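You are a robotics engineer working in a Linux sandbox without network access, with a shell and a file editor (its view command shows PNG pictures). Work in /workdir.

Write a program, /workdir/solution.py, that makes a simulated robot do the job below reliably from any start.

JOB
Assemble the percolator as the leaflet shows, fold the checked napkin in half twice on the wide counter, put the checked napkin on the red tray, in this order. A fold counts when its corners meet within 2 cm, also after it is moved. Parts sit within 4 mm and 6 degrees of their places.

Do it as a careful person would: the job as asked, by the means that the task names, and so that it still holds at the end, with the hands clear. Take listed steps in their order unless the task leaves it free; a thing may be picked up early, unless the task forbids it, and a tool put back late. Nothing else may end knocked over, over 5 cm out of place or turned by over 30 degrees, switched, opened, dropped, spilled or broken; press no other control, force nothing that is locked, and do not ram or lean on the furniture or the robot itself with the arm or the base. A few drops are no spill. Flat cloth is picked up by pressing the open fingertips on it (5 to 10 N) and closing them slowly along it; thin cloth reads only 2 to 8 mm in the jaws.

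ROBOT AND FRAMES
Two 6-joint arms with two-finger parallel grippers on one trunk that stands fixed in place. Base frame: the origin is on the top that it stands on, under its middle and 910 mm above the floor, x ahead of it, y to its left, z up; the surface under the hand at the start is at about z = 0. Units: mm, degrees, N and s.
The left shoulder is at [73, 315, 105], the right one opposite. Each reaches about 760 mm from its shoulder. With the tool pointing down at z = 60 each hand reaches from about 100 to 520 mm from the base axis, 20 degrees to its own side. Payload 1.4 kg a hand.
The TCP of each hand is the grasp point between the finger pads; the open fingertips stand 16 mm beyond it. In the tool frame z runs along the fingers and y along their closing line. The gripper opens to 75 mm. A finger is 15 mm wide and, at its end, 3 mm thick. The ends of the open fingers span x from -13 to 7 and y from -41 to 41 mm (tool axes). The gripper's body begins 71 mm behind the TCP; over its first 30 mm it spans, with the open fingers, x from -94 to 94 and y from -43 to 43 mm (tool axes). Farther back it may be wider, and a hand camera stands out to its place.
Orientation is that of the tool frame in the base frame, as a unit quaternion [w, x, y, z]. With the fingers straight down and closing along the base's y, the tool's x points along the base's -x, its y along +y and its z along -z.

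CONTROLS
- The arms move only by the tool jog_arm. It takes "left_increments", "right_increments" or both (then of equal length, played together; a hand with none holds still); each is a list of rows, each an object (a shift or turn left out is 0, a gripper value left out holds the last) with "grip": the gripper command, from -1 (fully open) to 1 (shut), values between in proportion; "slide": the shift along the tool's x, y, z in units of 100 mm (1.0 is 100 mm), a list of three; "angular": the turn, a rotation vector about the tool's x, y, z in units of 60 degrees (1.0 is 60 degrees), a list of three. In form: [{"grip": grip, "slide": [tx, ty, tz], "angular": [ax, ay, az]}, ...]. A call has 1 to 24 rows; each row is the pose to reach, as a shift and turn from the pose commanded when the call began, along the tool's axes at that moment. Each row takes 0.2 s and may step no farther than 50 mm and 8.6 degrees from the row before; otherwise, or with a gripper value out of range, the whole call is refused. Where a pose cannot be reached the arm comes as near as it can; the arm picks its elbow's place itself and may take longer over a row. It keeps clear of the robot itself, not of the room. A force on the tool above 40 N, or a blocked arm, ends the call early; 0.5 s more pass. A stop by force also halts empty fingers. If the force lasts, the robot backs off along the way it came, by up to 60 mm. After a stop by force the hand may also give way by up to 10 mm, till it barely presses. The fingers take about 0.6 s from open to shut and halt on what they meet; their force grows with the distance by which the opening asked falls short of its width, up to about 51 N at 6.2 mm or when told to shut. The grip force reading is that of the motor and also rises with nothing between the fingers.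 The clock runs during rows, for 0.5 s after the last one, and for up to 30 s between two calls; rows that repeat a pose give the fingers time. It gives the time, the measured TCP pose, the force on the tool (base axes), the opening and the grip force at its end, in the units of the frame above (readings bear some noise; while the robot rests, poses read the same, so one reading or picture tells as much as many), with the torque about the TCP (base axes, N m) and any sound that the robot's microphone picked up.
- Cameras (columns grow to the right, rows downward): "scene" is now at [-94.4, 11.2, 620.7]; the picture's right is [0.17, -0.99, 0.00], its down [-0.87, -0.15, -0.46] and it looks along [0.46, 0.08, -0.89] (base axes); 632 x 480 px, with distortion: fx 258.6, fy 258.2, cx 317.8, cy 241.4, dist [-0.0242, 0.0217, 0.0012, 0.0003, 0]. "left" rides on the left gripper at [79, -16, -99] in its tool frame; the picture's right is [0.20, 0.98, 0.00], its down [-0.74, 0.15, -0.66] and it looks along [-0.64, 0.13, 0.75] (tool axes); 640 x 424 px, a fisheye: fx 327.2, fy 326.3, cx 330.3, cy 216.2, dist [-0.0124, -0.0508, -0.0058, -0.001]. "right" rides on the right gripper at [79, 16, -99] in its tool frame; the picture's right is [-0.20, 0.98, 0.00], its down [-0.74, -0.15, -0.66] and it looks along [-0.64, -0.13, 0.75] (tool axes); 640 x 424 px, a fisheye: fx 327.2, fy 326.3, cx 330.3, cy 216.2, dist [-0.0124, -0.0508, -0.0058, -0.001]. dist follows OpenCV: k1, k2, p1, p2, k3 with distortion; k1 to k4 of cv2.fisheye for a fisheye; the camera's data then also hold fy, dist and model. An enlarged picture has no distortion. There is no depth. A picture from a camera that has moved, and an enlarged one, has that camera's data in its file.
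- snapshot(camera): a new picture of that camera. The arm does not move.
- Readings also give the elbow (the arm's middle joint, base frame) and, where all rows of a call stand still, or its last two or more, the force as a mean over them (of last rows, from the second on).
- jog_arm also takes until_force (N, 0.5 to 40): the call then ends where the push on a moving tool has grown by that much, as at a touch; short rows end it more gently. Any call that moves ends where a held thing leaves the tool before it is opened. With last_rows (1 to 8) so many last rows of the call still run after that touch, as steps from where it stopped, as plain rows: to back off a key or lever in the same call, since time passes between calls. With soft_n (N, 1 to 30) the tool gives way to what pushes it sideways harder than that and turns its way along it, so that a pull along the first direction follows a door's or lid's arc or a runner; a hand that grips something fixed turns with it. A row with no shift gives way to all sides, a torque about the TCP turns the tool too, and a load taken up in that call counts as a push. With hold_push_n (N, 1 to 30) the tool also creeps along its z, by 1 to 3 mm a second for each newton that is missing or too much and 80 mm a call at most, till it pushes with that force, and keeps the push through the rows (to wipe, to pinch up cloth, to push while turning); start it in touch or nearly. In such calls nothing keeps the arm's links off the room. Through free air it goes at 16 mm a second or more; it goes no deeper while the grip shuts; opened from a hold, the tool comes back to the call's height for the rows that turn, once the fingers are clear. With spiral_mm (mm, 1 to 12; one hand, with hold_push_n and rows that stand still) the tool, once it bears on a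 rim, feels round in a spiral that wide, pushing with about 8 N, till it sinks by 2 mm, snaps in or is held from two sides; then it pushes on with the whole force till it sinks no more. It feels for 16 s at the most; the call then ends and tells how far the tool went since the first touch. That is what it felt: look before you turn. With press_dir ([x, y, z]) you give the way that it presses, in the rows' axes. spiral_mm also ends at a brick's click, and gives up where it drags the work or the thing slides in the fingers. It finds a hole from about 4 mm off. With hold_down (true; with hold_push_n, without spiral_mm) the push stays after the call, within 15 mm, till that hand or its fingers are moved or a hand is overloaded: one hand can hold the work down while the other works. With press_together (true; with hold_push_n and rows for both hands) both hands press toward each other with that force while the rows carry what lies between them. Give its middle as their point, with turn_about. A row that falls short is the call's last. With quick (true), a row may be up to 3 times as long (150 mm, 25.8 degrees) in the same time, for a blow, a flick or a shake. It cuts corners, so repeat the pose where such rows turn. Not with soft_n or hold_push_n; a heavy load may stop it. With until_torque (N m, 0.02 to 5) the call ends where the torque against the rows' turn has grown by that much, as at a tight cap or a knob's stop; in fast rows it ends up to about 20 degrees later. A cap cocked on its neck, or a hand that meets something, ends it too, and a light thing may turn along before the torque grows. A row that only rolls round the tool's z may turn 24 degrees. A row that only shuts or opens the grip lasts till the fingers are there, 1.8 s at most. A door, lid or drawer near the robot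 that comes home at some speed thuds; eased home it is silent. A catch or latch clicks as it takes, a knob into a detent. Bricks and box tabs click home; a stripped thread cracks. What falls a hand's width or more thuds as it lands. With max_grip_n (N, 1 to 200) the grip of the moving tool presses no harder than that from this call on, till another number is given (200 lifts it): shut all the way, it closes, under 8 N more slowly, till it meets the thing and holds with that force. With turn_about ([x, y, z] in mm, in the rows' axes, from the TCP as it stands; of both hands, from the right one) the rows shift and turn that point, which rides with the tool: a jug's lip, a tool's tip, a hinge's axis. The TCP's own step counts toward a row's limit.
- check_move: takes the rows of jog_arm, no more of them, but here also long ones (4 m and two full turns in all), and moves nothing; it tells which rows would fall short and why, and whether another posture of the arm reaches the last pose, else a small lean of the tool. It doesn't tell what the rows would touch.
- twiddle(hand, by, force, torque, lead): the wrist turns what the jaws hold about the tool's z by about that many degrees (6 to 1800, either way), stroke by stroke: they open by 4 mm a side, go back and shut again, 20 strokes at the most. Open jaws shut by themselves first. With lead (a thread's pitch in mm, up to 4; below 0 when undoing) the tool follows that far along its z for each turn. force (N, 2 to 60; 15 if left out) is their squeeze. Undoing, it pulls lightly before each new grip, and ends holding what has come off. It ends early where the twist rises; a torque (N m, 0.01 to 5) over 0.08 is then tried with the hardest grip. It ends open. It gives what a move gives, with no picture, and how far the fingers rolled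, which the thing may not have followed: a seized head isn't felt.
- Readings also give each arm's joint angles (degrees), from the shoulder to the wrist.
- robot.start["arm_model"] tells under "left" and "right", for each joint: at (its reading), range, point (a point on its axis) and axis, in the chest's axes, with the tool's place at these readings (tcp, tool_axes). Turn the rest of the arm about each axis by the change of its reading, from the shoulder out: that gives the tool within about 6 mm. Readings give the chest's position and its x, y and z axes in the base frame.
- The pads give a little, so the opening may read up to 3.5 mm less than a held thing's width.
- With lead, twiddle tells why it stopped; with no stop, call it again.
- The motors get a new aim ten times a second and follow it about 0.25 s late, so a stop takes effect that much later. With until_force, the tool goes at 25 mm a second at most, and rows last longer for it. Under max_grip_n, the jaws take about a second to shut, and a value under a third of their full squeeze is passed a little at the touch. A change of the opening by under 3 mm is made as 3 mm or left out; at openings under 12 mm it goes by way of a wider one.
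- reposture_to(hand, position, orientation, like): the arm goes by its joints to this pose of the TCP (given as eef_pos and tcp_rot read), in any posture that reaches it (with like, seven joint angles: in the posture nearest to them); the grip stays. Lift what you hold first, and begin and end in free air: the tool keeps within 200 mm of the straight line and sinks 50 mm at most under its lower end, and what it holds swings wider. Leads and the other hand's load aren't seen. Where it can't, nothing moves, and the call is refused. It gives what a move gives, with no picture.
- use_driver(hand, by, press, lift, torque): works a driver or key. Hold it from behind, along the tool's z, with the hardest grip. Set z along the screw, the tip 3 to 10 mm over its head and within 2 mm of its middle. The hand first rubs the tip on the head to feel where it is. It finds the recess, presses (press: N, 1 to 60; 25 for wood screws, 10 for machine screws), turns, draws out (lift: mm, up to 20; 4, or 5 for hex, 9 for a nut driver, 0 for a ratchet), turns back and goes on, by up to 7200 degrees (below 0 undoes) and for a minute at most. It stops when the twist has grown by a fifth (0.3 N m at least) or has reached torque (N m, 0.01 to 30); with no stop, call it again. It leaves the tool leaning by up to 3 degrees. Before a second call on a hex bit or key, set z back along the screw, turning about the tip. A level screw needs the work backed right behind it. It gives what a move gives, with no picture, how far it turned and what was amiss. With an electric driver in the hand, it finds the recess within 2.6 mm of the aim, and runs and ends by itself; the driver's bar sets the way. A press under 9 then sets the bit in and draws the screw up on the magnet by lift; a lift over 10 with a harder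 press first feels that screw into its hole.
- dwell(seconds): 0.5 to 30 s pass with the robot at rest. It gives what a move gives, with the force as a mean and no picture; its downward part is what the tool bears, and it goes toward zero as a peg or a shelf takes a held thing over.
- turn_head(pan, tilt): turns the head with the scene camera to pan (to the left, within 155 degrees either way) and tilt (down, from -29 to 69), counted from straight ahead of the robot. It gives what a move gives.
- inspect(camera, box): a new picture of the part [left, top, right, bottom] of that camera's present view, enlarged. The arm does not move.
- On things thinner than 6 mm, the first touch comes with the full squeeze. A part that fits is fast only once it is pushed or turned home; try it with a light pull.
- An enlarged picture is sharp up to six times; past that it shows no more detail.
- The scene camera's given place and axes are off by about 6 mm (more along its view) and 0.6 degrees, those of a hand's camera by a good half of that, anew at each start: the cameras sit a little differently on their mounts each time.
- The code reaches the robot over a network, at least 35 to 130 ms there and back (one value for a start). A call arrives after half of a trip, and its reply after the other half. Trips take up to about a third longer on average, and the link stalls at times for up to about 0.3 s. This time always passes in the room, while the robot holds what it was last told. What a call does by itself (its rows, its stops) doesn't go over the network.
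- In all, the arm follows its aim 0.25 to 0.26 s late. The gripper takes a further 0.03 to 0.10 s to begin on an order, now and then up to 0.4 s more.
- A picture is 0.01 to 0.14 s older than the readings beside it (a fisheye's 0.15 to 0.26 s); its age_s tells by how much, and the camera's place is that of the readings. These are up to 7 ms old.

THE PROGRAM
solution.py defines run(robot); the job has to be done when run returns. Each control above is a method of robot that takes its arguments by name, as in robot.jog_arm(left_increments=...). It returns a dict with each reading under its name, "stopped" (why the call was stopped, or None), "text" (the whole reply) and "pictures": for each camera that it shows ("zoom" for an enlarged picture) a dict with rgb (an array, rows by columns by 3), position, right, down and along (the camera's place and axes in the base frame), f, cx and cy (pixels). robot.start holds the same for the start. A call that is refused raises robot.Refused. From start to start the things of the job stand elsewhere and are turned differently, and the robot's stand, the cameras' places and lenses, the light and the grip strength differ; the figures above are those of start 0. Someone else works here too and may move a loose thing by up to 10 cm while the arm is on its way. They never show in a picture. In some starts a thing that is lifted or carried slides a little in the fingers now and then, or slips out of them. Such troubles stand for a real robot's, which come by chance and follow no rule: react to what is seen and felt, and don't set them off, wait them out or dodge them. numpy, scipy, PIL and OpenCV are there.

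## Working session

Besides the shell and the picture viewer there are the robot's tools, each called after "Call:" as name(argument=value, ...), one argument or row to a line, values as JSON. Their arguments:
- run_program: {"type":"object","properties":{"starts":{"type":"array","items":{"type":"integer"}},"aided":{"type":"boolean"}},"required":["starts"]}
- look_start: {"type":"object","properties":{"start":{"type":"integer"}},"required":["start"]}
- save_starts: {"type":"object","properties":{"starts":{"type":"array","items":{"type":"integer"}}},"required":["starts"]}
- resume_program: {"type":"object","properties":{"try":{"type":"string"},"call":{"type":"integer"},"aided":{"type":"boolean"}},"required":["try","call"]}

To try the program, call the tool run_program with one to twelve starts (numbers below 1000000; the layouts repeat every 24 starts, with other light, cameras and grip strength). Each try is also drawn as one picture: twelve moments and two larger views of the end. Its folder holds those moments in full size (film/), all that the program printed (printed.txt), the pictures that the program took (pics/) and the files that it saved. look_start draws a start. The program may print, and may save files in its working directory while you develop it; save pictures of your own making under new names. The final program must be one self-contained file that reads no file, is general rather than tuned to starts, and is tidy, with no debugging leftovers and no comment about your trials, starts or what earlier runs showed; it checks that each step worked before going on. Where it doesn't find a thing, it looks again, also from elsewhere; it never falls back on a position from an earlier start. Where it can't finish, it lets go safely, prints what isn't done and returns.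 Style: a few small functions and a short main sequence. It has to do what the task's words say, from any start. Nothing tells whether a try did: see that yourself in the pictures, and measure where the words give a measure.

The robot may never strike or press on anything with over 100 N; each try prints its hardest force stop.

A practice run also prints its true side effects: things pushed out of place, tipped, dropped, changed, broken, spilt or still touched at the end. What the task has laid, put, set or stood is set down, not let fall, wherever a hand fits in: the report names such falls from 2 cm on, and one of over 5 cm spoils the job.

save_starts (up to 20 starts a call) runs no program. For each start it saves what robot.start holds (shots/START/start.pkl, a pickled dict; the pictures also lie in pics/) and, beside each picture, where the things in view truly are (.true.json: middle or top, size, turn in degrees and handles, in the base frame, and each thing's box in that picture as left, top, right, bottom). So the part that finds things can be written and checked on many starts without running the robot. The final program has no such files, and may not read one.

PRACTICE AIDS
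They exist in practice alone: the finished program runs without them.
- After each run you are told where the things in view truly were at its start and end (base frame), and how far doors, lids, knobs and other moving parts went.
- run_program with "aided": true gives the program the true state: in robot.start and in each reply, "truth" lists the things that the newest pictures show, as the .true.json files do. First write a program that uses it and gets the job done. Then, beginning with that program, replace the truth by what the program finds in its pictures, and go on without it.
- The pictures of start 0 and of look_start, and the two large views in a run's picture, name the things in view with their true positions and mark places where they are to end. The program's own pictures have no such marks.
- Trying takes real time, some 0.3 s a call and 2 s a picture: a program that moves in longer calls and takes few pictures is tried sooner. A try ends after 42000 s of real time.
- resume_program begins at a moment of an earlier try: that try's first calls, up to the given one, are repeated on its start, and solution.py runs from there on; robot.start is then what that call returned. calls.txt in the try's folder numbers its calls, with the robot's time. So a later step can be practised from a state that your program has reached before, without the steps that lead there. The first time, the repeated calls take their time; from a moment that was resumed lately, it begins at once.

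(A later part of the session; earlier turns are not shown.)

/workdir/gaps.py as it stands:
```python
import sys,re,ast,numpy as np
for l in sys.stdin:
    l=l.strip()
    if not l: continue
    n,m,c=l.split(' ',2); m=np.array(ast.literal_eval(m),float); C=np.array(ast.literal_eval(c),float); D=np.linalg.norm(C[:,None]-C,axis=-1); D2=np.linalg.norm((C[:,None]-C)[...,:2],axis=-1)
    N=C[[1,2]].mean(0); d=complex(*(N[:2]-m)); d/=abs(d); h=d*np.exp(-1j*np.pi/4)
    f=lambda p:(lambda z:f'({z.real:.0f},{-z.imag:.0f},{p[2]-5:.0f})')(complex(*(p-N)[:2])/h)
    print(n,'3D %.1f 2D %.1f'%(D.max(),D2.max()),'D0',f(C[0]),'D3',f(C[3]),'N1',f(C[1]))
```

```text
truly, parts that move: microwave door turns from 0 (shut) to 100 (open) degrees: 0 at the start, 0 to 0 on the way, 0 at the end; microwave time dial turns from 0 (shut) to 330 (open) degrees: 0 at the start, 0 to 0 on the way, 0 at the end; microwave stop button slides from 0 (shut) to 2 (open) mm: -0 at the start, -0 to -0 on the way, -0 at the end; microwave start button slides from 0 (shut) to 2 (open) mm: -0 at the start, -0 to -0 on the way, -0 at the end; microwave turntable turns from 0 (shut) to 90 (open) degrees: 0 at the start, 0 to 0 on the way, 0 at the end; toaster cancel button slides from 0 (shut) to 2 (open) mm: -0 at the start, -0 to -0 on the way, -0 at the end; toaster browning dial turns from 0 (shut) to 250 (open) degrees: 100 at the start, 100 to 100 on the way, 100 at the end

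start 319: the program ran to its end; ended at 752 s after 555 calls; force stops 0; side effects: none; picture: runs/205_start319/film.png
truly, at the start (base frame, mm): percolator middle [326.0, 106.0, 58.0], turned -173.0 degrees; pump stem middle [414.0, 278.0, 56.0], turned -81.0 degrees; coil spring middle [348.0, 333.0, 12.0], turned -81.0 degrees; coffee strainer middle [400.0, 404.0, 22.0], turned -81.0 degrees; spreader disc middle [270.0, 384.0, 10.0], turned -81.0 degrees; percolator lid middle [297.0, 262.0, 24.0], turned -81.0 degrees; checked napkin middle [375.0, -177.0, 0.0], its own corners [[173.0, -30.0, 1.0], [229.0, -368.0, 1.0], [568.0, -318.0, 1.0], [511.0, 20.0, 1.0]], 100% lying open; wide counter top [400.0, 70.0, 0.0], turned -90.0 degrees; red tray top [345.0, 328.0, 4.0], turned -81.0 degrees; red tray middle [345.0, 328.0, 6.0], turned -81.0 degrees; microwave door middle [481.0, -493.0, 144.0], turned to 0.0 degrees (shut 0.0, open 100.0); microwave time dial middle [236.0, -468.0, 149.0], turned to 0.0 degrees (shut 0.0, open 330.0); microwave stop button middle [258.0, -477.0, 47.0], slid to -0.0 (shut 0.0, open 2.0); percolator leaflet middle [659.0, 262.0, 133.0], turned -88.0 degrees; microwave start button middle [214.0, -477.0, 47.0], slid to -0.0 (shut 0.0, open 2.0); microwave turntable middle [472.0, -663.0, 49.0], turned to 0.0 degrees (shut 0.0, open 90.0)
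truly, at the end (base frame, mm): percolator middle [326.0, 107.0, 58.0], turned -171.0 degrees; percolator lid middle [317.0, 105.0, 129.0], turned -107.0 degrees; checked napkin middle [339.0, 317.0, 9.0], its own corners [[395.0, 224.0, 15.0], [400.0, 233.0, 5.0], [398.0, 229.0, 5.0], [395.0, 214.0, 8.0]], 26% lying open; wide counter top [400.0, 70.0, 0.0], turned -90.0 degrees; red tray top [344.0, 329.0, 4.0], turned -81.0 degrees; microwave time dial middle [236.0, -468.0, 149.0], turned to 0.0 degrees (shut 0.0, open 330.0); microwave door middle [481.0, -493.0, 144.0], turned to 0.0 degrees (shut 0.0, open 100.0); microwave stop button middle [258.0, -477.0, 47.0], slid to -0.0 (shut 0.0, open 2.0); red tray middle [344.0, 329.0, 6.0], turned -81.0 degrees; microwave start button middle [214.0, -477.0, 47.0], slid to -0.0 (shut 0.0, open 2.0); glass dish middle [425.0, -678.0, 296.0], turned 180.0 degrees; percolator leaflet middle [659.0, 262.0, 133.0], turned -88.0 degrees
truly, parts that move: microwave door turns from 0 (shut) to 100 (open) degrees: 0 at the start, 0 to 0 on the way, 0 at the end; microwave time dial turns from 0 (shut) to 330 (open) degrees: 0 at the start, 0 to 0 on the way, 0 at the end; microwave stop button slides from 0 (shut) to 2 (open) mm: -0 at the start, -0 to -0 on the way, -0 at the end; microwave start button slides from 0 (shut) to 2 (open) mm: -0 at the start, -0 to -0 on the way, -0 at the end; microwave turntable turns from 0 (shut) to 90 (open) degrees: 0 at the start, 0 to 0 on the way, 0 at the end; toaster cancel button slides from 0 (shut) to 2 (open) mm: -0 at the start, -0 to -0 on the way, -0 at the end; toaster browning dial turns from 0 (shut) to 250 (open) degrees: 100 at the start, 100 to 100 on the way, 100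 at the end

start 320: the program ran to its end; ended at 736 s after 578 calls; force stops 0; side effects: none; picture: runs/205_start320/film.png
truly, at the start (base frame, mm): percolator middle [333.0, 38.0, 58.0], turned 175.0 degrees; pump stem middle [242.0, 242.0, 56.0], turned 173.0 degrees; coil spring middle [312.0, 290.0, 12.0], turned 173.0 degrees; coffee strainer middle [366.0, 221.0, 22.0], turned 173.0 degrees; spreader disc middle [382.0, 352.0, 10.0], turned 173.0 degrees; percolator lid middle [258.0, 359.0, 24.0], turned 173.0 degrees; checked napkin middle [330.0, -194.0, 0.0], its own corners [[121.0, -56.0, 1.0], [193.0, -391.0, 1.0], [529.0, -326.0, 1.0], [457.0, 9.0, 1.0]], 100% lying open; wide counter top [350.0, 20.0, 0.0], turned -90.0 degrees; red tray top [309.0, 294.0, 4.0], turned 173.0 degrees; red tray middle [309.0, 294.0, 6.0], turned 173.0 degrees; microwave door middle [431.0, -543.0, 144.0], turned to 0.0 degrees (shut 0.0, open 100.0); microwave stop button middle [208.0, -527.0, 47.0], slid to -0.0 (shut 0.0, open 2.0); microwave time dial middle [186.0, -518.0, 149.0], turned to 0.0 degrees (shut 0.0, open 330.0); percolator leaflet middle [671.0, 124.0, 133.0], turned -88.0 degrees; microwave start button middle [164.0, -527.0, 47.0], slid to -0.0 (shut 0.0, open 2.0); splint basket middle [580.0, 630.0, 43.0], turned -180.0 degrees
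truly, at the end (base frame, mm): percolator middle [334.0, 38.0, 58.0], turned 175.0 degrees; percolator lid middle [325.0, 39.0, 129.0], turned 83.0 degrees; checked napkin middle [278.0, 292.0, 10.0], its own corners [[214.0, 207.0, 8.0], [206.0, 199.0, 5.0], [203.0, 200.0, 5.0], [206.0, 210.0, 7.0]], 25% lying open; red tray top [309.0, 293.0, 4.0], turned 173.0 degrees; microwave time dial middle [186.0, -518.0, 149.0], turned to 0.0 degrees (shut 0.0, open 330.0); microwave door middle [431.0, -543.0, 144.0], turned to 0.0 degrees (shut 0.0, open 100.0); red tray middle [309.0, 293.0, 6.0], turned 173.0 degrees; microwave stop button middle [208.0, -527.0, 47.0], slid to -0.0 (shut 0.0, open 2.0); microwave start button middle [164.0, -527.0, 47.0], slid to -0.0 (shut 0.0, open 2.0); glass dish middle [375.0, -728.0, 296.0], turned 180.0 degrees
truly, parts that move: microwave door turns from 0 (shut) to 100 (open) degrees: 0 at the start, 0 to 0 on the way, 0 at the end; microwave stop button slides from 0 (shut) to 2 (open) mm: -0 at the start, -0 to -0 on the way, -0 at the end; microwave time dial turns from 0 (shut) to 330 (open) degrees: 0 at the start, 0 to 0 on the way, 0 at the end; microwave start button slides from 0 (shut) to 2 (open) mm: -0 at the start, -0 to -0 on the way, -0 at the end; toaster cancel button slides from 0 (shut) to 2 (open) mm: -0 at the start, -0 to -0 on the way, -0 at the end; microwave turntable turns from 0 (shut) to 90 (open) degrees: 0 at the start, 0 to 0 on the way, 0 at the end; toaster browning dial turns from 0 (shut) to 250 (open) degrees: 100 at the start, 100 to 100 on the way, 100 at the end; back bar stool seat turns from -90 (shut) to 90 (open) degrees: 0 at the start, 0 to 0 on the way, 0 at the end

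start 321: the program ran to its end; ended at 637 s after 504 calls; force stops 0; side effects: none; picture: runs/205_start321/film.png
truly, at the start (base frame, mm): percolator middle [412.0, 113.0, 58.0], turned 174.0 degrees; pump stem middle [229.0, 399.0, 56.0], turned 104.0 degrees; coil spring middle [299.0, 351.0, 12.0], turned 104.0 degrees; coffee strainer middle [253.0, 276.0, 22.0], turned 104.0 degrees; spreader disc middle [381.0, 307.0, 10.0], turned 104.0 degrees; percolator lid middle [344.0, 426.0, 24.0], turned 104.0 degrees; checked napkin middle [390.0, -178.0, 0.0], its own corners [[193.0, -23.0, 1.0], [237.0, -364.0, 1.0], [577.0, -326.0, 1.0], [533.0, 14.0, 1.0]], 100% lying open; wide counter top [400.0, 70.0, 0.0], turned -90.0 degrees; red tray top [301.0, 355.0, 4.0], turned 104.0 degrees; microwave door middle [481.0, -493.0, 144.0], turned to 0.0 degrees (shut 0.0, open 100.0); red tray middle [301.0, 355.0, 6.0], turned 104.0 degrees; microwave time dial middle [236.0, -468.0, 149.0], turned to 0.0 degrees (shut 0.0, open 330.0); microwave stop button middle [258.0, -477.0, 47.0], slid to -0.0 (shut 0.0, open 2.0); microwave start button middle [214.0, -477.0, 47.0], slid to -0.0 (shut 0.0, open 2.0); orange t-shirt middle [195.0, 794.0, 2.0], its own corners (two of the hem, then the upper outer ends) [[362.0, 1025.0, 2.0], [29.0, 1025.0, 2.0], [-57.0, 679.0, 3.0], [447.0, 679.0, 3.0]], the middle of its top edge [195.0, 591.0, 2.0], 100% lying open; microwave turntable middle [472.0, -663.0, 49.0], turned to 0.0 degrees (shut 0.0, open 90.0)
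truly, at the end (base frame, mm): percolator middle [412.0, 113.0, 58.0], turned 173.0 degrees; percolator lid middle [402.0, 114.0, 129.0], turned 52.0 degrees; checked napkin middle [294.0, 352.0, 9.0], its own corners [[254.0, 248.0, 8.0], [265.0, 243.0, 5.0], [255.0, 246.0, 6.0], [255.0, 246.0, 7.0]], 26% lying open; wide counter top [400.0, 70.0, 0.0], turned -90.0 degrees; red tray top [303.0, 348.0, 4.0], turned 104.0 degrees; microwave time dial middle [236.0, -468.0, 149.0], turned to 0.0 degrees (shut 0.0, open 330.0); microwave door middle [481.0, -493.0, 144.0], turned to 0.0 degrees (shut 0.0, open 100.0); red tray middle [303.0, 348.0, 6.0], turned 104.0 degrees; microwave stop button middle [258.0, -477.0, 47.0], slid to -0.0 (shut 0.0, open 2.0); microwave start button middle [214.0, -477.0, 47.0], slid to -0.0 (shut 0.0, open 2.0); glass dish middle [425.0, -678.0, 296.0], turned 180.0 degrees
truly, parts that move: microwave door turns from 0 (shut) to 100 (open) degrees: 0 at the start, 0 to 0 on the way, 0 at the end; microwave time dial turns from 0 (shut) to 330 (open) degrees: 0 at the start, 0 to 0 on the way, 0 at the end; microwave stop button slides from 0 (shut) to 2 (open) mm: -0 at the start, -0 to -0 on the way, -0 at the end; microwave start button slides from 0 (shut) to 2 (open) mm: -0 at the start, -0 to -0 on the way, -0 at the end; microwave turntable turns from 0 (shut) to 90 (open) degrees: 0 at the start, 0 to 0 on the way, 0 at the end; toaster cancel button slides from 0 (shut) to 2 (open) mm: -0 at the start, -0 to -0 on the way, -0 at the end; toaster browning dial turns from 0 (shut) to 250 (open) degrees: 100 at the start, 100 to 100 on the way, 100 at the end

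start 322: the program ran to its end; ended at 697 s after 552 calls; force stops 0; side effects: none; picture: runs/205_start322/film.png
truly, at the start (base frame, mm): percolator middle [355.0, 202.0, 58.0], turned 6.0 degrees; pump stem middle [195.0, 376.0, 56.0], turned 176.0 degrees; coil spring middle [263.0, 428.0, 12.0], turned 176.0 degrees; coffee strainer middle [320.0, 362.0, 22.0], turned 176.0 degrees; spreader disc middle [329.0, 494.0, 10.0], turned 176.0 degrees; percolator lid middle [205.0, 494.0, 24.0], turned 176.0 degrees; checked napkin middle [373.0, -142.0, 0.0], its own corners [[209.0, 47.0, 1.0], [188.0, -295.0, 1.0], [529.0, -323.0, 1.0], [550.0, 19.0, 1.0]], 100% lying open; wide counter top [400.0, 120.0, 0.0], turned -90.0 degrees; red tray top [259.0, 432.0, 4.0], turned 176.0 degrees; microwave door middle [481.0, -443.0, 144.0], turned to 0.0 degrees (shut 0.0, open 100.0); microwave stop button middle [258.0, -427.0, 47.0], slid to -0.0 (shut 0.0, open 2.0); red tray middle [259.0, 432.0, 6.0], turned 176.0 degrees; microwave start button middle [214.0, -427.0, 47.0], slid to -0.0 (shut 0.0, open 2.0); orange t-shirt middle [195.0, 844.0, 2.0], its own corners (two of the hem, then the upper outer ends) [[362.0, 1075.0, 2.0], [29.0, 1075.0, 2.0], [-57.0, 729.0, 3.0], [447.0, 729.0, 3.0]], the middle of its top edge [195.0, 641.0, 2.0], 100% lying open; microwave turntable middle [472.0, -614.0, 49.0], turned to 0.0 degrees (shut 0.0, open 90.0); toaster cancel button middle [-10.0, -445.0, 38.0], slid to -0.0 (shut 0.0, open 2.0)
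truly, at the end (base frame, mm): percolator middle [355.0, 203.0, 58.0], turned 6.0 degrees; percolator lid middle [365.0, 204.0, 129.0], turned 106.0 degrees; checked napkin middle [247.0, 422.0, 8.0], its own corners [[165.0, 354.0, 8.0], [167.0, 343.0, 5.0], [162.0, 351.0, 6.0], [167.0, 346.0, 16.0]], 26% lying open; wide counter top [400.0, 120.0, 0.0], turned -90.0 degrees; red tray top [259.0, 432.0, 4.0], turned 176.0 degrees; microwave time dial middle [236.0, -418.0, 149.0], turned to 0.0 degrees (shut 0.0, open 330.0); microwave door middle [481.0, -443.0, 144.0], turned to 0.0 degrees (shut 0.0, open 100.0); glass dish middle [425.0, -628.0, 296.0], turned 180.0 degrees; microwave stop button middle [258.0, -427.0, 47.0], slid to -0.0 (shut 0.0, open 2.0); microwave start button middle [214.0, -427.0, 47.0], slid to -0.0 (shut 0.0, open 2.0); red tray middle [259.0, 432.0, 6.0], turned 176.0 degrees; percolator leaflet middle [606.0, 335.0, 133.0], turned -104.0 degrees
truly, parts that move: microwave door turns from 0 (shut) to 100 (open) degrees: 0 at the start, 0 to 0 on the way, 0 at the end; microwave stop button slides from 0 (shut) to 2 (open) mm: -0 at the start, -0 to -0 on the way, -0 at the end; microwave start button slides from 0 (shut) to 2 (open) mm: -0 at the start, -0 to -0 on the way, -0 at the end; microwave turntable turns from 0 (shut) to 90 (open) degrees: 0 at the start, 0 to 0 on the way, 0 at the end; toaster cancel button slides from 0 (shut) to 2 (open) mm: -0 at the start, -0 to -0 on the way, -0 at the end; microwave time dial turns from 0 (shut) to 330 (open) degrees: 0 at the start, 0 to 0 on the way, 0 at the end; toaster browning dial turns from 0 (shut) to 250 (open) degrees: 100 at the start, 100 to 100 on the way, 100 at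 the end; peninsula middle drawer slides from 0 (shut) to 382 (open) mm: 0 at the start, 0 to 0 on the way, 0 at the end

start 323: the program ran to its end; ended at 720 s after 519 calls; force stops 0; side effects: none; picture: runs/205_start323/film.png
truly, at the start (base frame, mm): percolator middle [404.0, 77.0, 58.0], turned 5.0 degrees; pump stem middle [363.0, 315.0, 56.0], turned -113.0 degrees; coil spring middle [336.0, 396.0, 12.0], turned -113.0 degrees; coffee strainer middle [417.0, 429.0, 22.0], turned -113.0 degrees; spreader disc middle [295.0, 480.0, 10.0], turned -113.0 degrees; percolator lid middle [254.0, 362.0, 24.0], turned -113.0 degrees; checked napkin middle [370.0, -179.0, 0.0], its own corners [[169.0, -30.0, 1.0], [223.0, -369.0, 1.0], [562.0, -322.0, 1.0], [508.0, 17.0, 1.0]], 100% lying open; wide counter top [400.0, 70.0, 0.0], turned -90.0 degrees; red tray top [330.0, 393.0, 4.0], turned -113.0 degrees; red tray middle [330.0, 393.0, 6.0], turned -113.0 degrees; microwave door middle [481.0, -493.0, 144.0], turned to 0.0 degrees (shut 0.0, open 100.0); microwave time dial middle [236.0, -468.0, 149.0], turned to 0.0 degrees (shut 0.0, open 330.0); microwave stop button middle [258.0, -477.0, 47.0], slid to -0.0 (shut 0.0, open 2.0); microwave start button middle [214.0, -477.0, 47.0], slid to -0.0 (shut 0.0, open 2.0); percolator leaflet middle [710.0, 234.0, 133.0], turned -89.0 degrees; microwave turntable middle [472.0, -663.0, 49.0], turned to 0.0 degrees (shut 0.0, open 90.0)
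truly, at the end (base frame, mm): percolator middle [405.0, 78.0, 58.0], turned 5.0 degrees; percolator lid middle [414.0, 79.0, 129.0], turned 167.0 degrees; checked napkin middle [316.0, 376.0, 9.0], its own corners [[374.0, 271.0, 7.0], [375.0, 286.0, 5.0], [364.0, 292.0, 6.0], [354.0, 262.0, 5.0]], 27% lying open; wide counter top [400.0, 70.0, 0.0], turned -90.0 degrees; red tray top [327.0, 387.0, 4.0], turned -112.0 degrees; microwave time dial middle [236.0, -468.0, 149.0], turned to 0.0 degrees (shut 0.0, open 330.0); microwave door middle [481.0, -493.0, 144.0], turned to 0.0 degrees (shut 0.0, open 100.0); microwave stop button middle [258.0, -477.0, 47.0], slid to -0.0 (shut 0.0, open 2.0); red tray middle [327.0, 387.0, 6.0], turned -112.0 degrees; microwave start button middle [214.0, -477.0, 47.0], slid to -0.0 (shut 0.0, open 2.0); glass dish middle [425.0, -678.0, 296.0], turned 180.0 degrees
truly, parts that move: microwave door turns from 0 (shut) to 100 (open) degrees: 0 at the start, 0 to 0 on the way, 0 at the end; microwave time dial turns from 0 (shut) to 330 (open) degrees: 0 at the start, 0 to 0 on the way, 0 at the end; microwave stop button slides from 0 (shut) to 2 (open) mm: -0 at the start, -0 to -0 on the way, -0 at the end; microwave start button slides from 0 (shut) to 2 (open) mm: -0 at the start, -0 to -0 on the way, -0 at the end; microwave turntable turns from 0 (shut) to 90 (open) degrees: 0 at the start, 0 to 0 on the way, 0 at the end; toaster cancel button slides from 0 (shut) to 2 (open) mm: -0 at the start, -0 to -0 on the way, -0 at the end; toaster browning dial turns from 0 (shut) to 250 (open) degrees: 100 at the start, 100 to 100 on the way, 100 at the end; toaster lever slides from 0 (shut) to 76 (open) mm: -0 at the start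, -0 to -0 on the way, -0 at the end
```

```bash
cd /workdir && cat > ends/205.txt <<'E'
312 298,347 [[271.0, 240.0, 8.0], [281.0, 240.0, 5.0], [275.0, 239.0, 5.0], [265.0, 236.0, 7.0]]
313 314,307 [[390.0, 242.0, 23.0], [385.0, 250.0, 5.0], [387.0, 244.0, 5.0], [398.0, 213.0, 21.0]]
314 306,288 [[224.0, 203.0, 7.0], [244.0, 200.0, 5.0], [238.0, 205.0, 5.0], [225.0, 203.0, 6.0]]
316 334,385 [[289.0, 288.0, 9.0], [273.0, 293.0, 5.0], [268.0, 293.0, 5.0], [265.0, 292.0, 6.0]]
317 330,392 [[265.0, 300.0, 13.0], [287.0, 291.0, 5.0], [276.0, 298.0, 5.0], [271.0, 296.0, 17.0]]
318 331,418 [[262.0, 341.0, 8.0], [265.0, 326.0, 5.0], [258.0, 333.0, 6.0], [263.0, 337.0, 15.0]]
319 339,317 [[395.0, 224.0, 15.0], [400.0, 233.0, 5.0], [398.0, 229.0, 5.0], [395.0, 214.0, 8.0]]
320 278,292 [[214.0, 207.0, 8.0], [206.0, 199.0, 5.0], [203.0, 200.0, 5.0], [206.0, 210.0, 7.0]]
321 294,352 [[254.0, 248.0, 8.0], [265.0, 243.0, 5.0], [255.0, 246.0, 6.0], [255.0, 246.0, 7.0]]
322 247,422 [[165.0, 354.0, 8.0], [167.0, 343.0, 5.0], [162.0, 351.0, 6.0], [167.0, 346.0, 16.0]]
323 316,376 [[374.0, 271.0, 7.0], [375.0, 286.0, 5.0], [364.0, 292.0, 6.0], [354.0, 262.0, 5.0]]
E
python3 gaps.py < ends/205.txt; python3 fin.py OY 240 runs/205_start{312,313,314,316,317,318,319,320,321,322,323} 2>&1 | tail -3; python3 fin.py ZY 240 runs/205_start{312,313,314,316,317,318,319,320,321,322,323}
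```

```text
312 3D 16.6 2D 16.5 D0 (5,4,3) D3 (13,4,2) N1 (-3,-1,0)
313 3D 42.4 2D 39.2 D0 (5,-4,18) D3 (35,-9,16) N1 (-3,1,0)
314 3D 20.3 2D 20.2 D0 (17,3,2) D3 (16,3,1) N1 (-3,-3,0)
316 3D 24.5 2D 24.3 D0 (-17,-8,4) D3 (6,0,1) N1 (-2,-0,0)
317 3D 25.1 2D 23.8 D0 (14,10,8) D3 (9,5,12) N1 (-4,-5,0)
318 3D 15.6 2D 15.3 D0 (-2,11,3) D3 (-2,7,10) N1 (-3,-4,0)
319 3D 19.9 2D 19.6 D0 (8,3,10) D3 (17,1,3) N1 (-2,-1,0)
320 3D 13.4 2D 13.0 D0 (-10,6,3) D3 (-3,10,2) N1 (-1,-1,0)
321 3D 12.4 2D 12.1 D0 (4,6,3) D3 (4,4,2) N1 (-4,-4,0)
322 3D 12.2 2D 11.2 D0 (-0,7,3) D3 (-3,-1,11) N1 (-3,-4,0)
323 3D 31.9 2D 31.9 D0 (16,-9,2) D3 (30,9,0) N1 (2,-6,0)
```

View /workdir/pics/m.png

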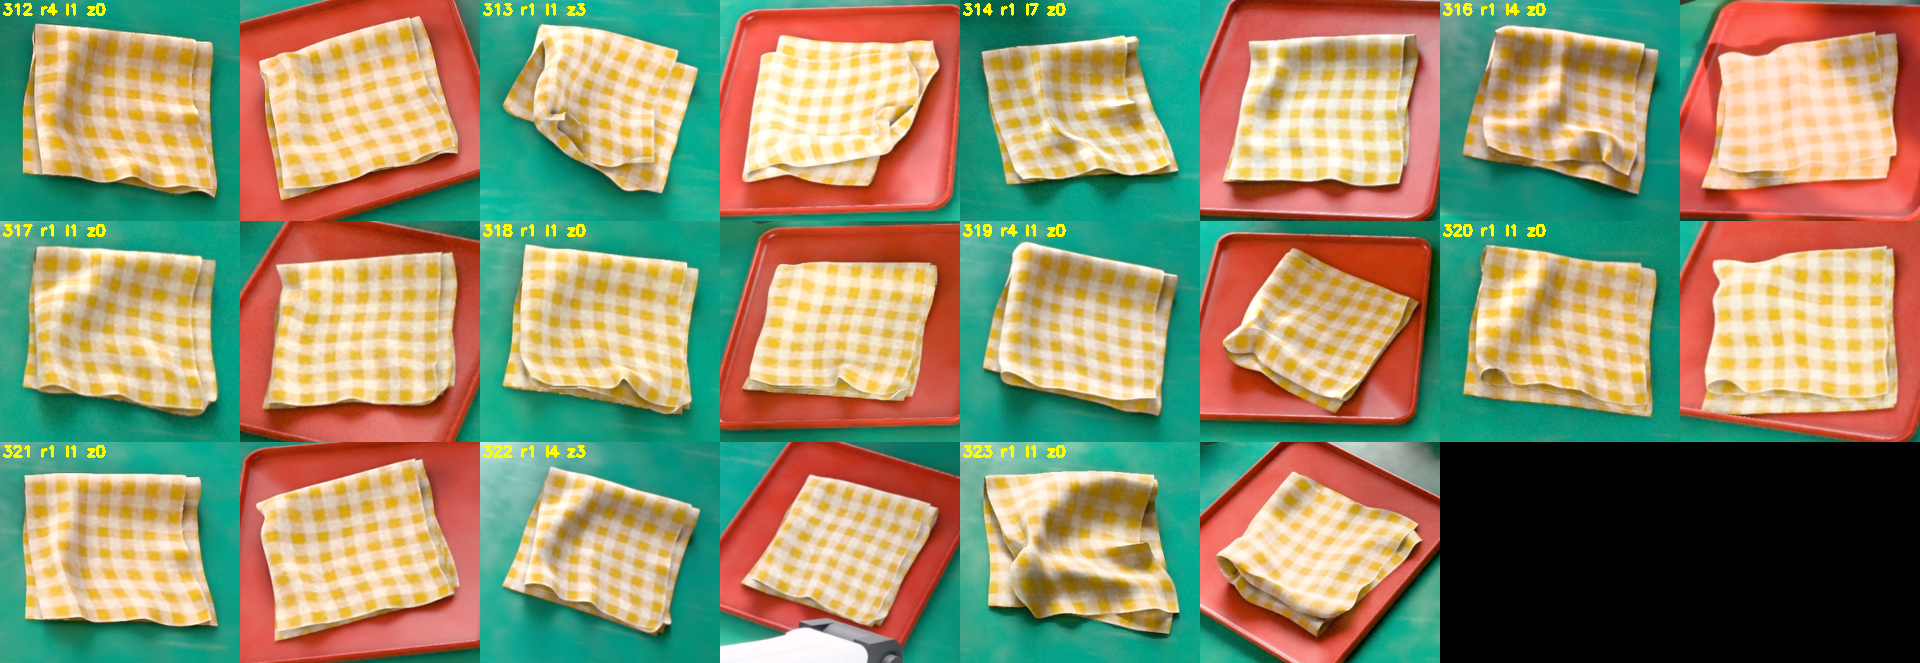

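```bash
cd /workdir; grep -v "# dbg" dev/src/d_assembly.py | sed -n '/^class Assembly/,$p' | head -120; sed -n '150,185p' dev/src/c_parts.py; ls runs/205_start315/pics | grep png | sed 's/_\(.\).*/\1/' | tr '\n' ' '
```

```text
class Assembly:
    """Puts the parts into the pot with the left hand, steered by its camera."""

    def __init__(self, rig):
        self.rig, self.arm, self.todo = rig, rig.left, list(PARTS)
        self.pot, self.stem_offset, self.missed = None, np.zeros(3), []
        self.hold = self.way_up = None  # the held part's pose in the tool frame, and the poses by which it was lifted

    def sight(self, view, part, p, span, sized=True):
        """The place of a standing part; if it is sized, the size at which it shows corrects the hand's height."""
        if part is SPRING and span < 5:
            place = locate(view, part, p, 12, 0.4)
        else:
            place = locate(view, part, p, span, 1.5, sized * (10 if span > 20 else 3))
        if place is None:
            return None
        before = self.arm.pose
        if sized and part is not SPRING:
            self.arm.learn_height(place, p[2], 1)
        change = self.arm.pose @ inv(before)
        view.pose = change @ view.pose
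        return at_height(apply(change, place), p[2])

    def grasp_poses(self, part, p, yaw, lean):
        """Hovering, just above the part, gripping it, and lifted."""
        back = towards(yaw) * (25 if part is STEM else 10)
        points = p + UP * (part.height + 30) - back, p + UP * (part.height + 5), p + UP * max(part.grip, 5)
        return [tips_at(point, yaw, lean) for point in (*points, at_height(p, CARRY + part.grip))]

    def choose_grasp(self, part, p):
        """The yaw and lean that leave the hand most room, and with which it also reaches over the pot."""
        arm, over, options = self.arm, at_height(self.pot, CARRY + part.grip + 8), []
        least = next((a for a in range(18, 45) if arm.solve(tips_at(over, arm.bearing(over), a))[1] > 4), 45)
        for lean in (least, least + 6, least + 12):
            for roll in range(-120, 121, 15):
                poses = self.grasp_poses(part, p, arm.bearing(p) + roll, lean)
                room = min(arm.clearance(T, [(self.pot, 48, 118)])[0] for T in poses)
                options.append((min(room, 12) - 0.03 * abs(roll) - (lean - least), arm.bearing(p) + roll, lean))
            if max(options)[0] > 0:
                break
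        if max(options)[0] < -25:
            raise Trouble(f'there is no room to grip the {part.name}')
        return max(options)[1:]

    def pick(self, part):
        rig, arm = self.rig, self.arm
        rig.park()
        if self.pot is None:
            self.pot = find_pot(rig)[0]
        view = rig.scene((110, 620), (90, 640), (0, 20))
        ruled_out = [p for p in self.missed if sum(norm(p - q) < 8 for q in self.missed) > 1]
        p = survey(view, find_tray(view), self.todo, ruled_out)[part]
        self.missed.append(p)
        yaw, lean = self.choose_grasp(part, p)
        rig.go({arm: arm.swing(shift(self.grasp_poses(part, p, yaw, lean)[0], UP * 40))}, width=part.opening)
        for stage, span in enumerate((30, 6, 4)):
            rig.go({arm: self.grasp_poses(part, p, yaw, lean)[stage]}, step=25)
            if stage == 2 and part is SPRING:
                rig.touch(arm, p[2])
            p = self.sight(arm.look(envelope(part, p, span + 4)), part, p, span)
            if p is None:
                raise Trouble(f'the {part.name} is not where it was seen')
        _, _, grasp, lifted = self.grasp_poses(part, p, yaw, lean)
        if norm((arm.tip - p)[:2]) > 1.5:
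            rig.settle({arm: grasp}, 1.2)
        hold = inv(arm.pose) @ rigid(about_z(yaw), p)
        hold[1, 3] = 0
        rig.jaws(arm, 0, 0)
        if not 3 < arm.width < 28:
            raise Trouble(f'the {part.name} was not gripped')
        self.hold, self.way_up, self.missed = hold, [arm.pose, *line(arm.pose, lifted, 40)], []
        rig.go({arm: self.way_up[1:]}, step=25)

    def put_back(self):
        """Set a part that is still held down where it was taken from."""
        if self.hold is not None and self.arm.width > 3:
            self.rig.rise(self.arm, apply(self.way_up[-1], TIP)[2])
            self.rig.go({self.arm: self.arm.swing(self.way_up[-1]) + self.way_up[::-1]}, step=15)

    @property
    def foot(self):
        return (self.arm.pose @ self.hold)[:3, 3]

    def held_at(self, p):
        """The hand's pose that stands the held part upright at p."""
        return rigid(about_z(self.arm.bearing(self.pot)), p) @ inv(self.hold)

    def watch(self, part, span, trust):
        """Take a picture of the held part over the pot and update the places of both."""
        arm = self.arm
        view = arm.look(np.vstack([envelope(POT, self.pot, span + 3), envelope(part, self.foot, 6)]))
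        if part is not SPRING:
            before, tilt = arm.pose @ self.hold, 0.03 if part in (STEM, STRAINER) else 0
            (near, score), (slid, slid_score) = refine(view, part, before, 4, tilt), best_fit(view, part, before, 12, 1.5, 10, tilt)
            if slid_score > max(score + 0.15, FOUND):
                self.hold = inv(arm.pose) @ slid
            elif score > FOUND:
                self.hold = inv(arm.pose) @ nudge(before, gap(before, near) * trust)
        view.hide(apply(arm.pose @ self.hold, envelope(part, np.zeros(3), 1.5, part.body)))
        pot = self.sight(view, POT, self.pot, span, part is not LID or span > 20)
        if pot is None:
            self.pot = None
            raise Trouble('the pot is not where it was seen')
        self.pot = pot

    def align(self, part, offset):
        """Bring the held part just over its way in."""
        low = part.entry + (14 if part is LID else 4)
        for look, z in enumerate((low + 7, low, low, low)):
            self.rig.go({self.arm: self.held_at(at_height(self.pot + offset, z))}, step=25)
            self.watch(part, 5, 1 / (look + 2))
            if z == low and norm((self.foot - self.pot - offset)[:2]) < 0.8:
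                break

    def feel_rim(self):
        """Rest the held lid across the pot's rim, to learn its height."""
        rig, arm = self.rig, self.arm
        aside = at_height(self.pot + 15 * towards(arm.bearing(self.pot)), LID.entry + 14)
        rig.go({arm: self.held_at(aside)}, step=25)
        rig.push(arm, 3, 10)
def survey(view, tray, parts, ruled_out):
    """Where the parts stand: the clearest one is settled first, and hides its place from the others."""
    maps, found, taken = {part: search(view, part, tray, 230, 2.5) for part in parts}, {}, []
    for part, (places, scores) in maps.items():
        scores -= 0.15 * (off_tray(tray, places) > -12) + 0.4 * (part is SPRING)
        for place in ruled_out:
            scores[norm(places - place) < 10] = -1
    while maps:
        part = max(maps, key=lambda k: maps[k][1].max())
        places, scores = maps.pop(part)
        place = found[part] = places[scores.argmax()]
        if off_tray(tray, place) > 0:
            place[2] = 0
        top = place + (place - view.eye) * FLAT * part.body / view.eye[2]
        for other, (places, scores) in maps.items():
            scores[np.minimum(norm(places - place), norm(places - top)) < part.radius + min(other.radius / 2, 12)] = -1
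    return found


000l 000r 000s 005z 008l 009l 012l 017z 018z 022z 024z 026z 031z 034z 036z 038z 040z 049z 054z 058z 060z 063z 074z 078z 080z 083z 088z 092z 094z 097z 102z 106z 108z 111z 116z 120z 122z 125z 130z 134z 136z 139z 
```

```bash
cd /workdir; ls -d runs/205* 2>/dev/null | head -20; ls | head -60; cat dev/src/d_assembly.py
```

```text
runs/205_start312
runs/205_start313
runs/205_start314
runs/205_start315
runs/205_start316
runs/205_start317
runs/205_start318
runs/205_start319
runs/205_start320
runs/205_start321
runs/205_start322
runs/205_start323
cls.py
crop.py
dev
ends
ends.py
ends.txt
f1.py
f1pic.py
f2.sh
fin.py
flipm.py
g2.py
gaps.py
grid.py
grips.py
km.py
last.py
layouts.txt
lft.py
lg.sh
lg2.sh
lk.py
montage.py
ov.py
pics
reg2.py
reg3.py
reg4.py
reg5.py
reg6.py
reg7.py
reg8.py
reg9.py
rel.py
replay.py
ridge.py
runs
see.sh
seq.py
sh.py
shots
show.sh
solution.py
st.py
st2.py
start0
sum.py
tab.py
tags.py
tb.py
td.py
tow.py
tw2.py
# ---------------------------------------------------------------- the percolator

CARRY = 127  # height of a carried part's foot
TRIALS = [(0, 0), (-2, 0), (2, 0), (-4, 0), (4, 0), (0, 2), (0, -2), (-6, 0), (6, 0)]  # offsets for feeling the way in


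class Assembly:
    """Puts the parts into the pot with the left hand, steered by its camera."""

    def __init__(self, rig):
        self.rig, self.arm, self.todo = rig, rig.left, list(PARTS)
        self.pot, self.stem_offset, self.missed = None, np.zeros(3), []
        self.hold = self.way_up = None  # the held part's pose in the tool frame, and the poses by which it was lifted

    def sight(self, view, part, p, span, sized=True):
        """The place of a standing part; if it is sized, the size at which it shows corrects the hand's height."""
        if part is SPRING and span < 5:
            place = locate(view, part, p, 12, 0.4)
        else:
            place = locate(view, part, p, span, 1.5, sized * (10 if span > 20 else 3))
        say(' sight', part.name, None if place is None else place - p, SCORE[0])  # dbg
        if place is None:
            return None
        before = self.arm.pose
        if sized and part is not SPRING:
            self.arm.learn_height(place, p[2], 1)
        change = self.arm.pose @ inv(before)
        view.pose = change @ view.pose
        return at_height(apply(change, place), p[2])

    def grasp_poses(self, part, p, yaw, lean):
        """Hovering, just above the part, gripping it, and lifted."""
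        back = towards(yaw) * (25 if part is STEM else 10)
        points = p + UP * (part.height + 30) - back, p + UP * (part.height + 5), p + UP * max(part.grip, 5)
        return [tips_at(point, yaw, lean) for point in (*points, at_height(p, CARRY + part.grip))]

    def choose_grasp(self, part, p):
        """The yaw and lean that leave the hand most room, and with which it also reaches over the pot."""
        arm, over, options = self.arm, at_height(self.pot, CARRY + part.grip + 8), []
        least = next((a for a in range(18, 45) if arm.solve(tips_at(over, arm.bearing(over), a))[1] > 4), 45)
        for lean in (least, least + 6, least + 12):
            for roll in range(-120, 121, 15):
                poses = self.grasp_poses(part, p, arm.bearing(p) + roll, lean)
                room = min(arm.clearance(T, [(self.pot, 48, 118)])[0] for T in poses)
                options.append((min(room, 12) - 0.03 * abs(roll) - (lean - least), arm.bearing(p) + roll, lean))
            if max(options)[0] > 0:
                break
        say(part.name, 'grasp', np.array(max(options)), arm.bearing(p))  # dbg
        if max(options)[0] < -25:
            raise Trouble(f'there is no room to grip the {part.name}')
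        return max(options)[1:]

    def pick(self, part):
        rig, arm = self.rig, self.arm
        rig.park()
        if self.pot is None:
            self.pot = find_pot(rig)[0]
        view = rig.scene((110, 620), (90, 640), (0, 20))
        ruled_out = [p for p in self.missed if sum(norm(p - q) < 8 for q in self.missed) > 1]
        p = survey(view, find_tray(view), self.todo, ruled_out)[part]
        say(part.name, p, truth(rig, part.name))  # dbg
        self.missed.append(p)
        yaw, lean = self.choose_grasp(part, p)
        rig.go({arm: arm.swing(shift(self.grasp_poses(part, p, yaw, lean)[0], UP * 40))}, width=part.opening)
        for stage, span in enumerate((30, 6, 4)):
            rig.go({arm: self.grasp_poses(part, p, yaw, lean)[stage]}, step=25)
            if stage == 2 and part is SPRING:
                rig.touch(arm, p[2])
            p = self.sight(arm.look(envelope(part, p, span + 4)), part, p, span)
            if p is None:
                raise Trouble(f'the {part.name} is not where it was seen')
        _, _, grasp, lifted = self.grasp_poses(part, p, yaw, lean)
        if norm((arm.tip - p)[:2]) > 1.5:
            rig.settle({arm: grasp}, 1.2)
        hold = inv(arm.pose) @ rigid(about_z(yaw), p)
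        hold[1, 3] = 0
        rig.jaws(arm, 0, 0)
        say(' tip err', arm.tip - p - UP * part.grip, 'width', arm.width)  # dbg
        if not 3 < arm.width < 28:
            raise Trouble(f'the {part.name} was not gripped')
        self.hold, self.way_up, self.missed = hold, [arm.pose, *line(arm.pose, lifted, 40)], []
        rig.go({arm: self.way_up[1:]}, step=25)

    def put_back(self):
        """Set a part that is still held down where it was taken from."""
        if self.hold is not None and self.arm.width > 3:
            self.rig.rise(self.arm, apply(self.way_up[-1], TIP)[2])
            self.rig.go({self.arm: self.arm.swing(self.way_up[-1]) + self.way_up[::-1]}, step=15)

    @property
    def foot(self):
        return (self.arm.pose @ self.hold)[:3, 3]

    def held_at(self, p):
        """The hand's pose that stands the held part upright at p."""
        return rigid(about_z(self.arm.bearing(self.pot)), p) @ inv(self.hold)

    def watch(self, part, span, trust):
        """Take a picture of the held part over the pot and update the places of both."""
        arm = self.arm
        view = arm.look(np.vstack([envelope(POT, self.pot, span + 3), envelope(part, self.foot, 6)]))
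        if part is not SPRING:
            before, tilt = arm.pose @ self.hold, 0.03 if part in (STEM, STRAINER) else 0
            (near, score), (slid, slid_score) = refine(view, part, before, 4, tilt), best_fit(view, part, before, 12, 1.5, 10, tilt)
            say('  held', gap(before, near) * [1, 1, 1, 57, 57, 57], score, slid_score); dump(view, part, near, score)  # dbg
            if slid_score > max(score + 0.15, FOUND):
                say('  SLID', gap(before, slid) * [1, 1, 1, 57, 57, 57]); dump(view, part, slid, slid_score)  # dbg
                self.hold = inv(arm.pose) @ slid
            elif score > FOUND:
                self.hold = inv(arm.pose) @ nudge(before, gap(before, near) * trust)
        view.hide(apply(arm.pose @ self.hold, envelope(part, np.zeros(3), 1.5, part.body)))
        pot = self.sight(view, POT, self.pot, span, part is not LID or span > 20)
        if pot is None:
            self.pot = None
            raise Trouble('the pot is not where it was seen')
        self.pot = pot

    def align(self, part, offset):
        """Bring the held part just over its way in."""
        low = part.entry + (14 if part is LID else 4)
        for look, z in enumerate((low + 7, low, low, low)):
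            self.rig.go({self.arm: self.held_at(at_height(self.pot + offset, z))}, step=25)
            self.watch(part, 5, 1 / (look + 2))
            say('  err', self.foot - self.pot - offset, 'true', truth(self.rig, part.name, 'percolator'))  # dbg
            if z == low and norm((self.foot - self.pot - offset)[:2]) < 0.8:
                break

    def feel_rim(self):
        """Rest the held lid across the pot's rim, to learn its height."""
        rig, arm = self.rig, self.arm
        aside = at_height(self.pot + 15 * towards(arm.bearing(self.pot)), LID.entry + 14)
        rig.go({arm: self.held_at(aside)}, step=25)
        rig.push(arm, 3, 10)
        say('  rim', self.foot - self.pot)  # dbg
        arm.learn_height(self.foot, LID.entry, 0.3)
        rig.go({arm: self.held_at(aside + UP * 6)}, step=10)
        self.watch(LID, 12, 0.5)

    def threaded(self):
        """Whether the stem's tip stands out of the held spring; in doubt, whether it follows the spring sideways."""
        goal = at_height(self.foot, 84)
        for sure, doubtful in ((4.5, 7), (8.5, 8.5)):
            self.rig.settle({self.arm: self.held_at(goal)}, 3, step=10)
            view = self.arm.look(envelope(STEM_TIP, at_height(self.foot, 92), 22, 20))
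            tip = locate(view, STEM_TIP, self.foot * FLAT, 15, 0.5)
            say('  threaded', None if tip is None else tip - self.foot, SCORE[0])  # dbg
            if tip is None or norm(offset := tip - self.foot * FLAT) > doubtful:
                return False
            if norm(offset) <= sure:
                return True
            goal = self.foot - 7 * unit(offset)

    def insert(self, part):
        rig, arm = self.rig, self.arm
        if self.pot is None:
            rig.park()
            self.pot = find_pot(rig)[0]
        rig.go({arm: arm.swing(self.held_at(at_height(self.pot, CARRY + 8)))}, step=25)
        self.watch(part, 30, 1)
        if part is LID:
            self.feel_rim()
        for trial in TRIALS:
            offset = self.stem_offset * (part is not LID) + about_z(arm.bearing(self.pot)) @ np.r_[trial, 0]
            self.align(part, offset)
            rig.clicked = False
            rig.push(arm, 3, 8 if part is LID else 5)
            say('  entry', trial, self.foot - self.pot)  # dbg
            if self.seat(part, offset):
                return
            rig.go({arm: line(arm.pose, self.held_at(at_height(self.foot, part.entry + 10)), 10)}, step=10)
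        raise Trouble(f'the {part.name} does not go in')

    def seat(self, part, offset):
        """Take the held part from its way in down to its seat; False if it is stuck or beside its way."""
        rig, arm = self.rig, self.arm
        if part is LID:
            for force in (12, 20, 28, 30):
                if not rig.clicked and self.foot[2] < part.entry - 2.5:
                    with suppress(Trouble):
                        rig.push(arm, force, 4)
                    say('  lid', force, self.foot - self.pot, rig.clicked)  # dbg
            with suppress(Trouble):
                rig.push(arm, 3, 3)
            return rig.clicked
        if self.foot[2] > part.entry - 4.5 or (part is SPRING and not self.threaded()):
            return False
        if part is not DISC:
            goal = self.held_at(at_height(self.pot + offset, part.seat + 1))
            rig.go({arm: line(arm.pose, goal, 10)}, step=10)
        if part is not SPRING:
            rig.push(arm, 3, 6)
        say('  seat', self.foot - self.pot)  # dbg
        return self.foot[2] < part.seat + (12 if part is SPRING else 5)

    def release(self, part):
        rig, arm = self.rig, self.arm
        rig.jaws(arm, *[min(arm.width + 11, 75)] * 2)
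        self.hold = None
        rig.go({arm: line(arm.pose, shift(arm.pose, UP * ((170 if part is LID else 140) - arm.tip[2])), 20)}, step=25)
        rig.jaws(arm, 70)

    def is_seated(self, part):
        """Look whether the part sits in its place, and where the stem's tip stands."""
        view = self.arm.look(envelope(POT, self.pot, 14))
        say('  after', truth(self.rig, part.name, 'percolator'))  # dbg
        pot = self.sight(view, POT, self.pot, 8)
        self.pot = self.pot if pot is None else pot
        if part in (STEM, SPRING, STRAINER):
            tip = locate(view, STEM_TIP, self.pot, 4, 0.5)
            say('  tip', None if tip is None else tip - self.pot, SCORE[0], truth(self.rig, 'pump stem', 'percolator'))  # dbg
            if tip is not None:
                self.stem_offset = tip - self.pot
            if part is not STRAINER:
                return tip is not None
        seen = locate(view, part, at_height(self.pot, part.seat), 4, 1, 3)
        say('  seen', None if seen is None else seen - self.pot, SCORE[0])  # dbg
        return seen is not None

    def fit(self, part):
        """Pick the part up, unless it is held already, and put it in its place."""
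        rig, arm = self.rig, self.arm
        if arm.width < 3 or self.hold is None:
            self.hold = None
            rig.jaws(arm, part.opening)
            rig.rise(arm, 150)
            self.pick(part)
        else:
            rig.rise(arm, CARRY + part.grip + 8)
        self.insert(part)

    def run(self):
        attempt(warm_up, self.rig, tries=3)
        QUIET[0] = 1  # dbg
        for part in PARTS:
            attempt(self.fit, part, tries=6)
            attempt(self.release, part, tries=3)
            if not (part is LID or self.is_seated(part) or self.is_seated(part)):  # the lid has clicked
                raise Trouble(f'the {part.name} is not in its place')
            self.todo.remove(part)
        self.rig.rise(self.arm, 200)
        QUIET[0] = 0; self.rig.park(); self.rig.scene((200, 500), (0, 250)); say('ASM', *[truth(self.rig, p.name, 'percolator') for p in PARTS], self.rig.robot.t); keep(self.rig); say('assembled #', self.rig.robot.n)  # dbg


def truth(rig, name, base=None):  # dbg
    def one(n):  # dbg
        t = [t for t in rig.robot.truth if (t['name'] == n if n == 'percolator' else t['name'].endswith(n)) and 'centre' in t]  # dbg
        if not t: return np.full(4, np.nan)  # dbg
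        t = t[0]; c = at_height(t['centre'], t['foot_top_z'][0])  # dbg
        return np.r_[c + 9.5 * towards(t['yaw']) * (n == 'percolator'), t['tilt']]  # dbg
    return (one(name) - (one(base) if base else 0)) if rig.robot.truth else ''  # dbg
TRUTH = [[]]  # dbg
class Log:  # dbg
    def __init__(s, robot): s.r, s.start, s.Refused, s.truth, s.n, s.t = robot, robot.start, robot.Refused, robot.start.get('truth', []), 0, 0  # dbg
    def __getattr__(s, n):  # dbg
        def g(**kw):  # dbg
            r = getattr(s.r, n)(**kw); s.n += 1; s.t = r.get('t', s.t)  # dbg
            if r.get('pictures'): s.truth = TRUTH[0] = r.get('truth', [])  # dbg
            return r  # dbg
        return g  # dbg
```

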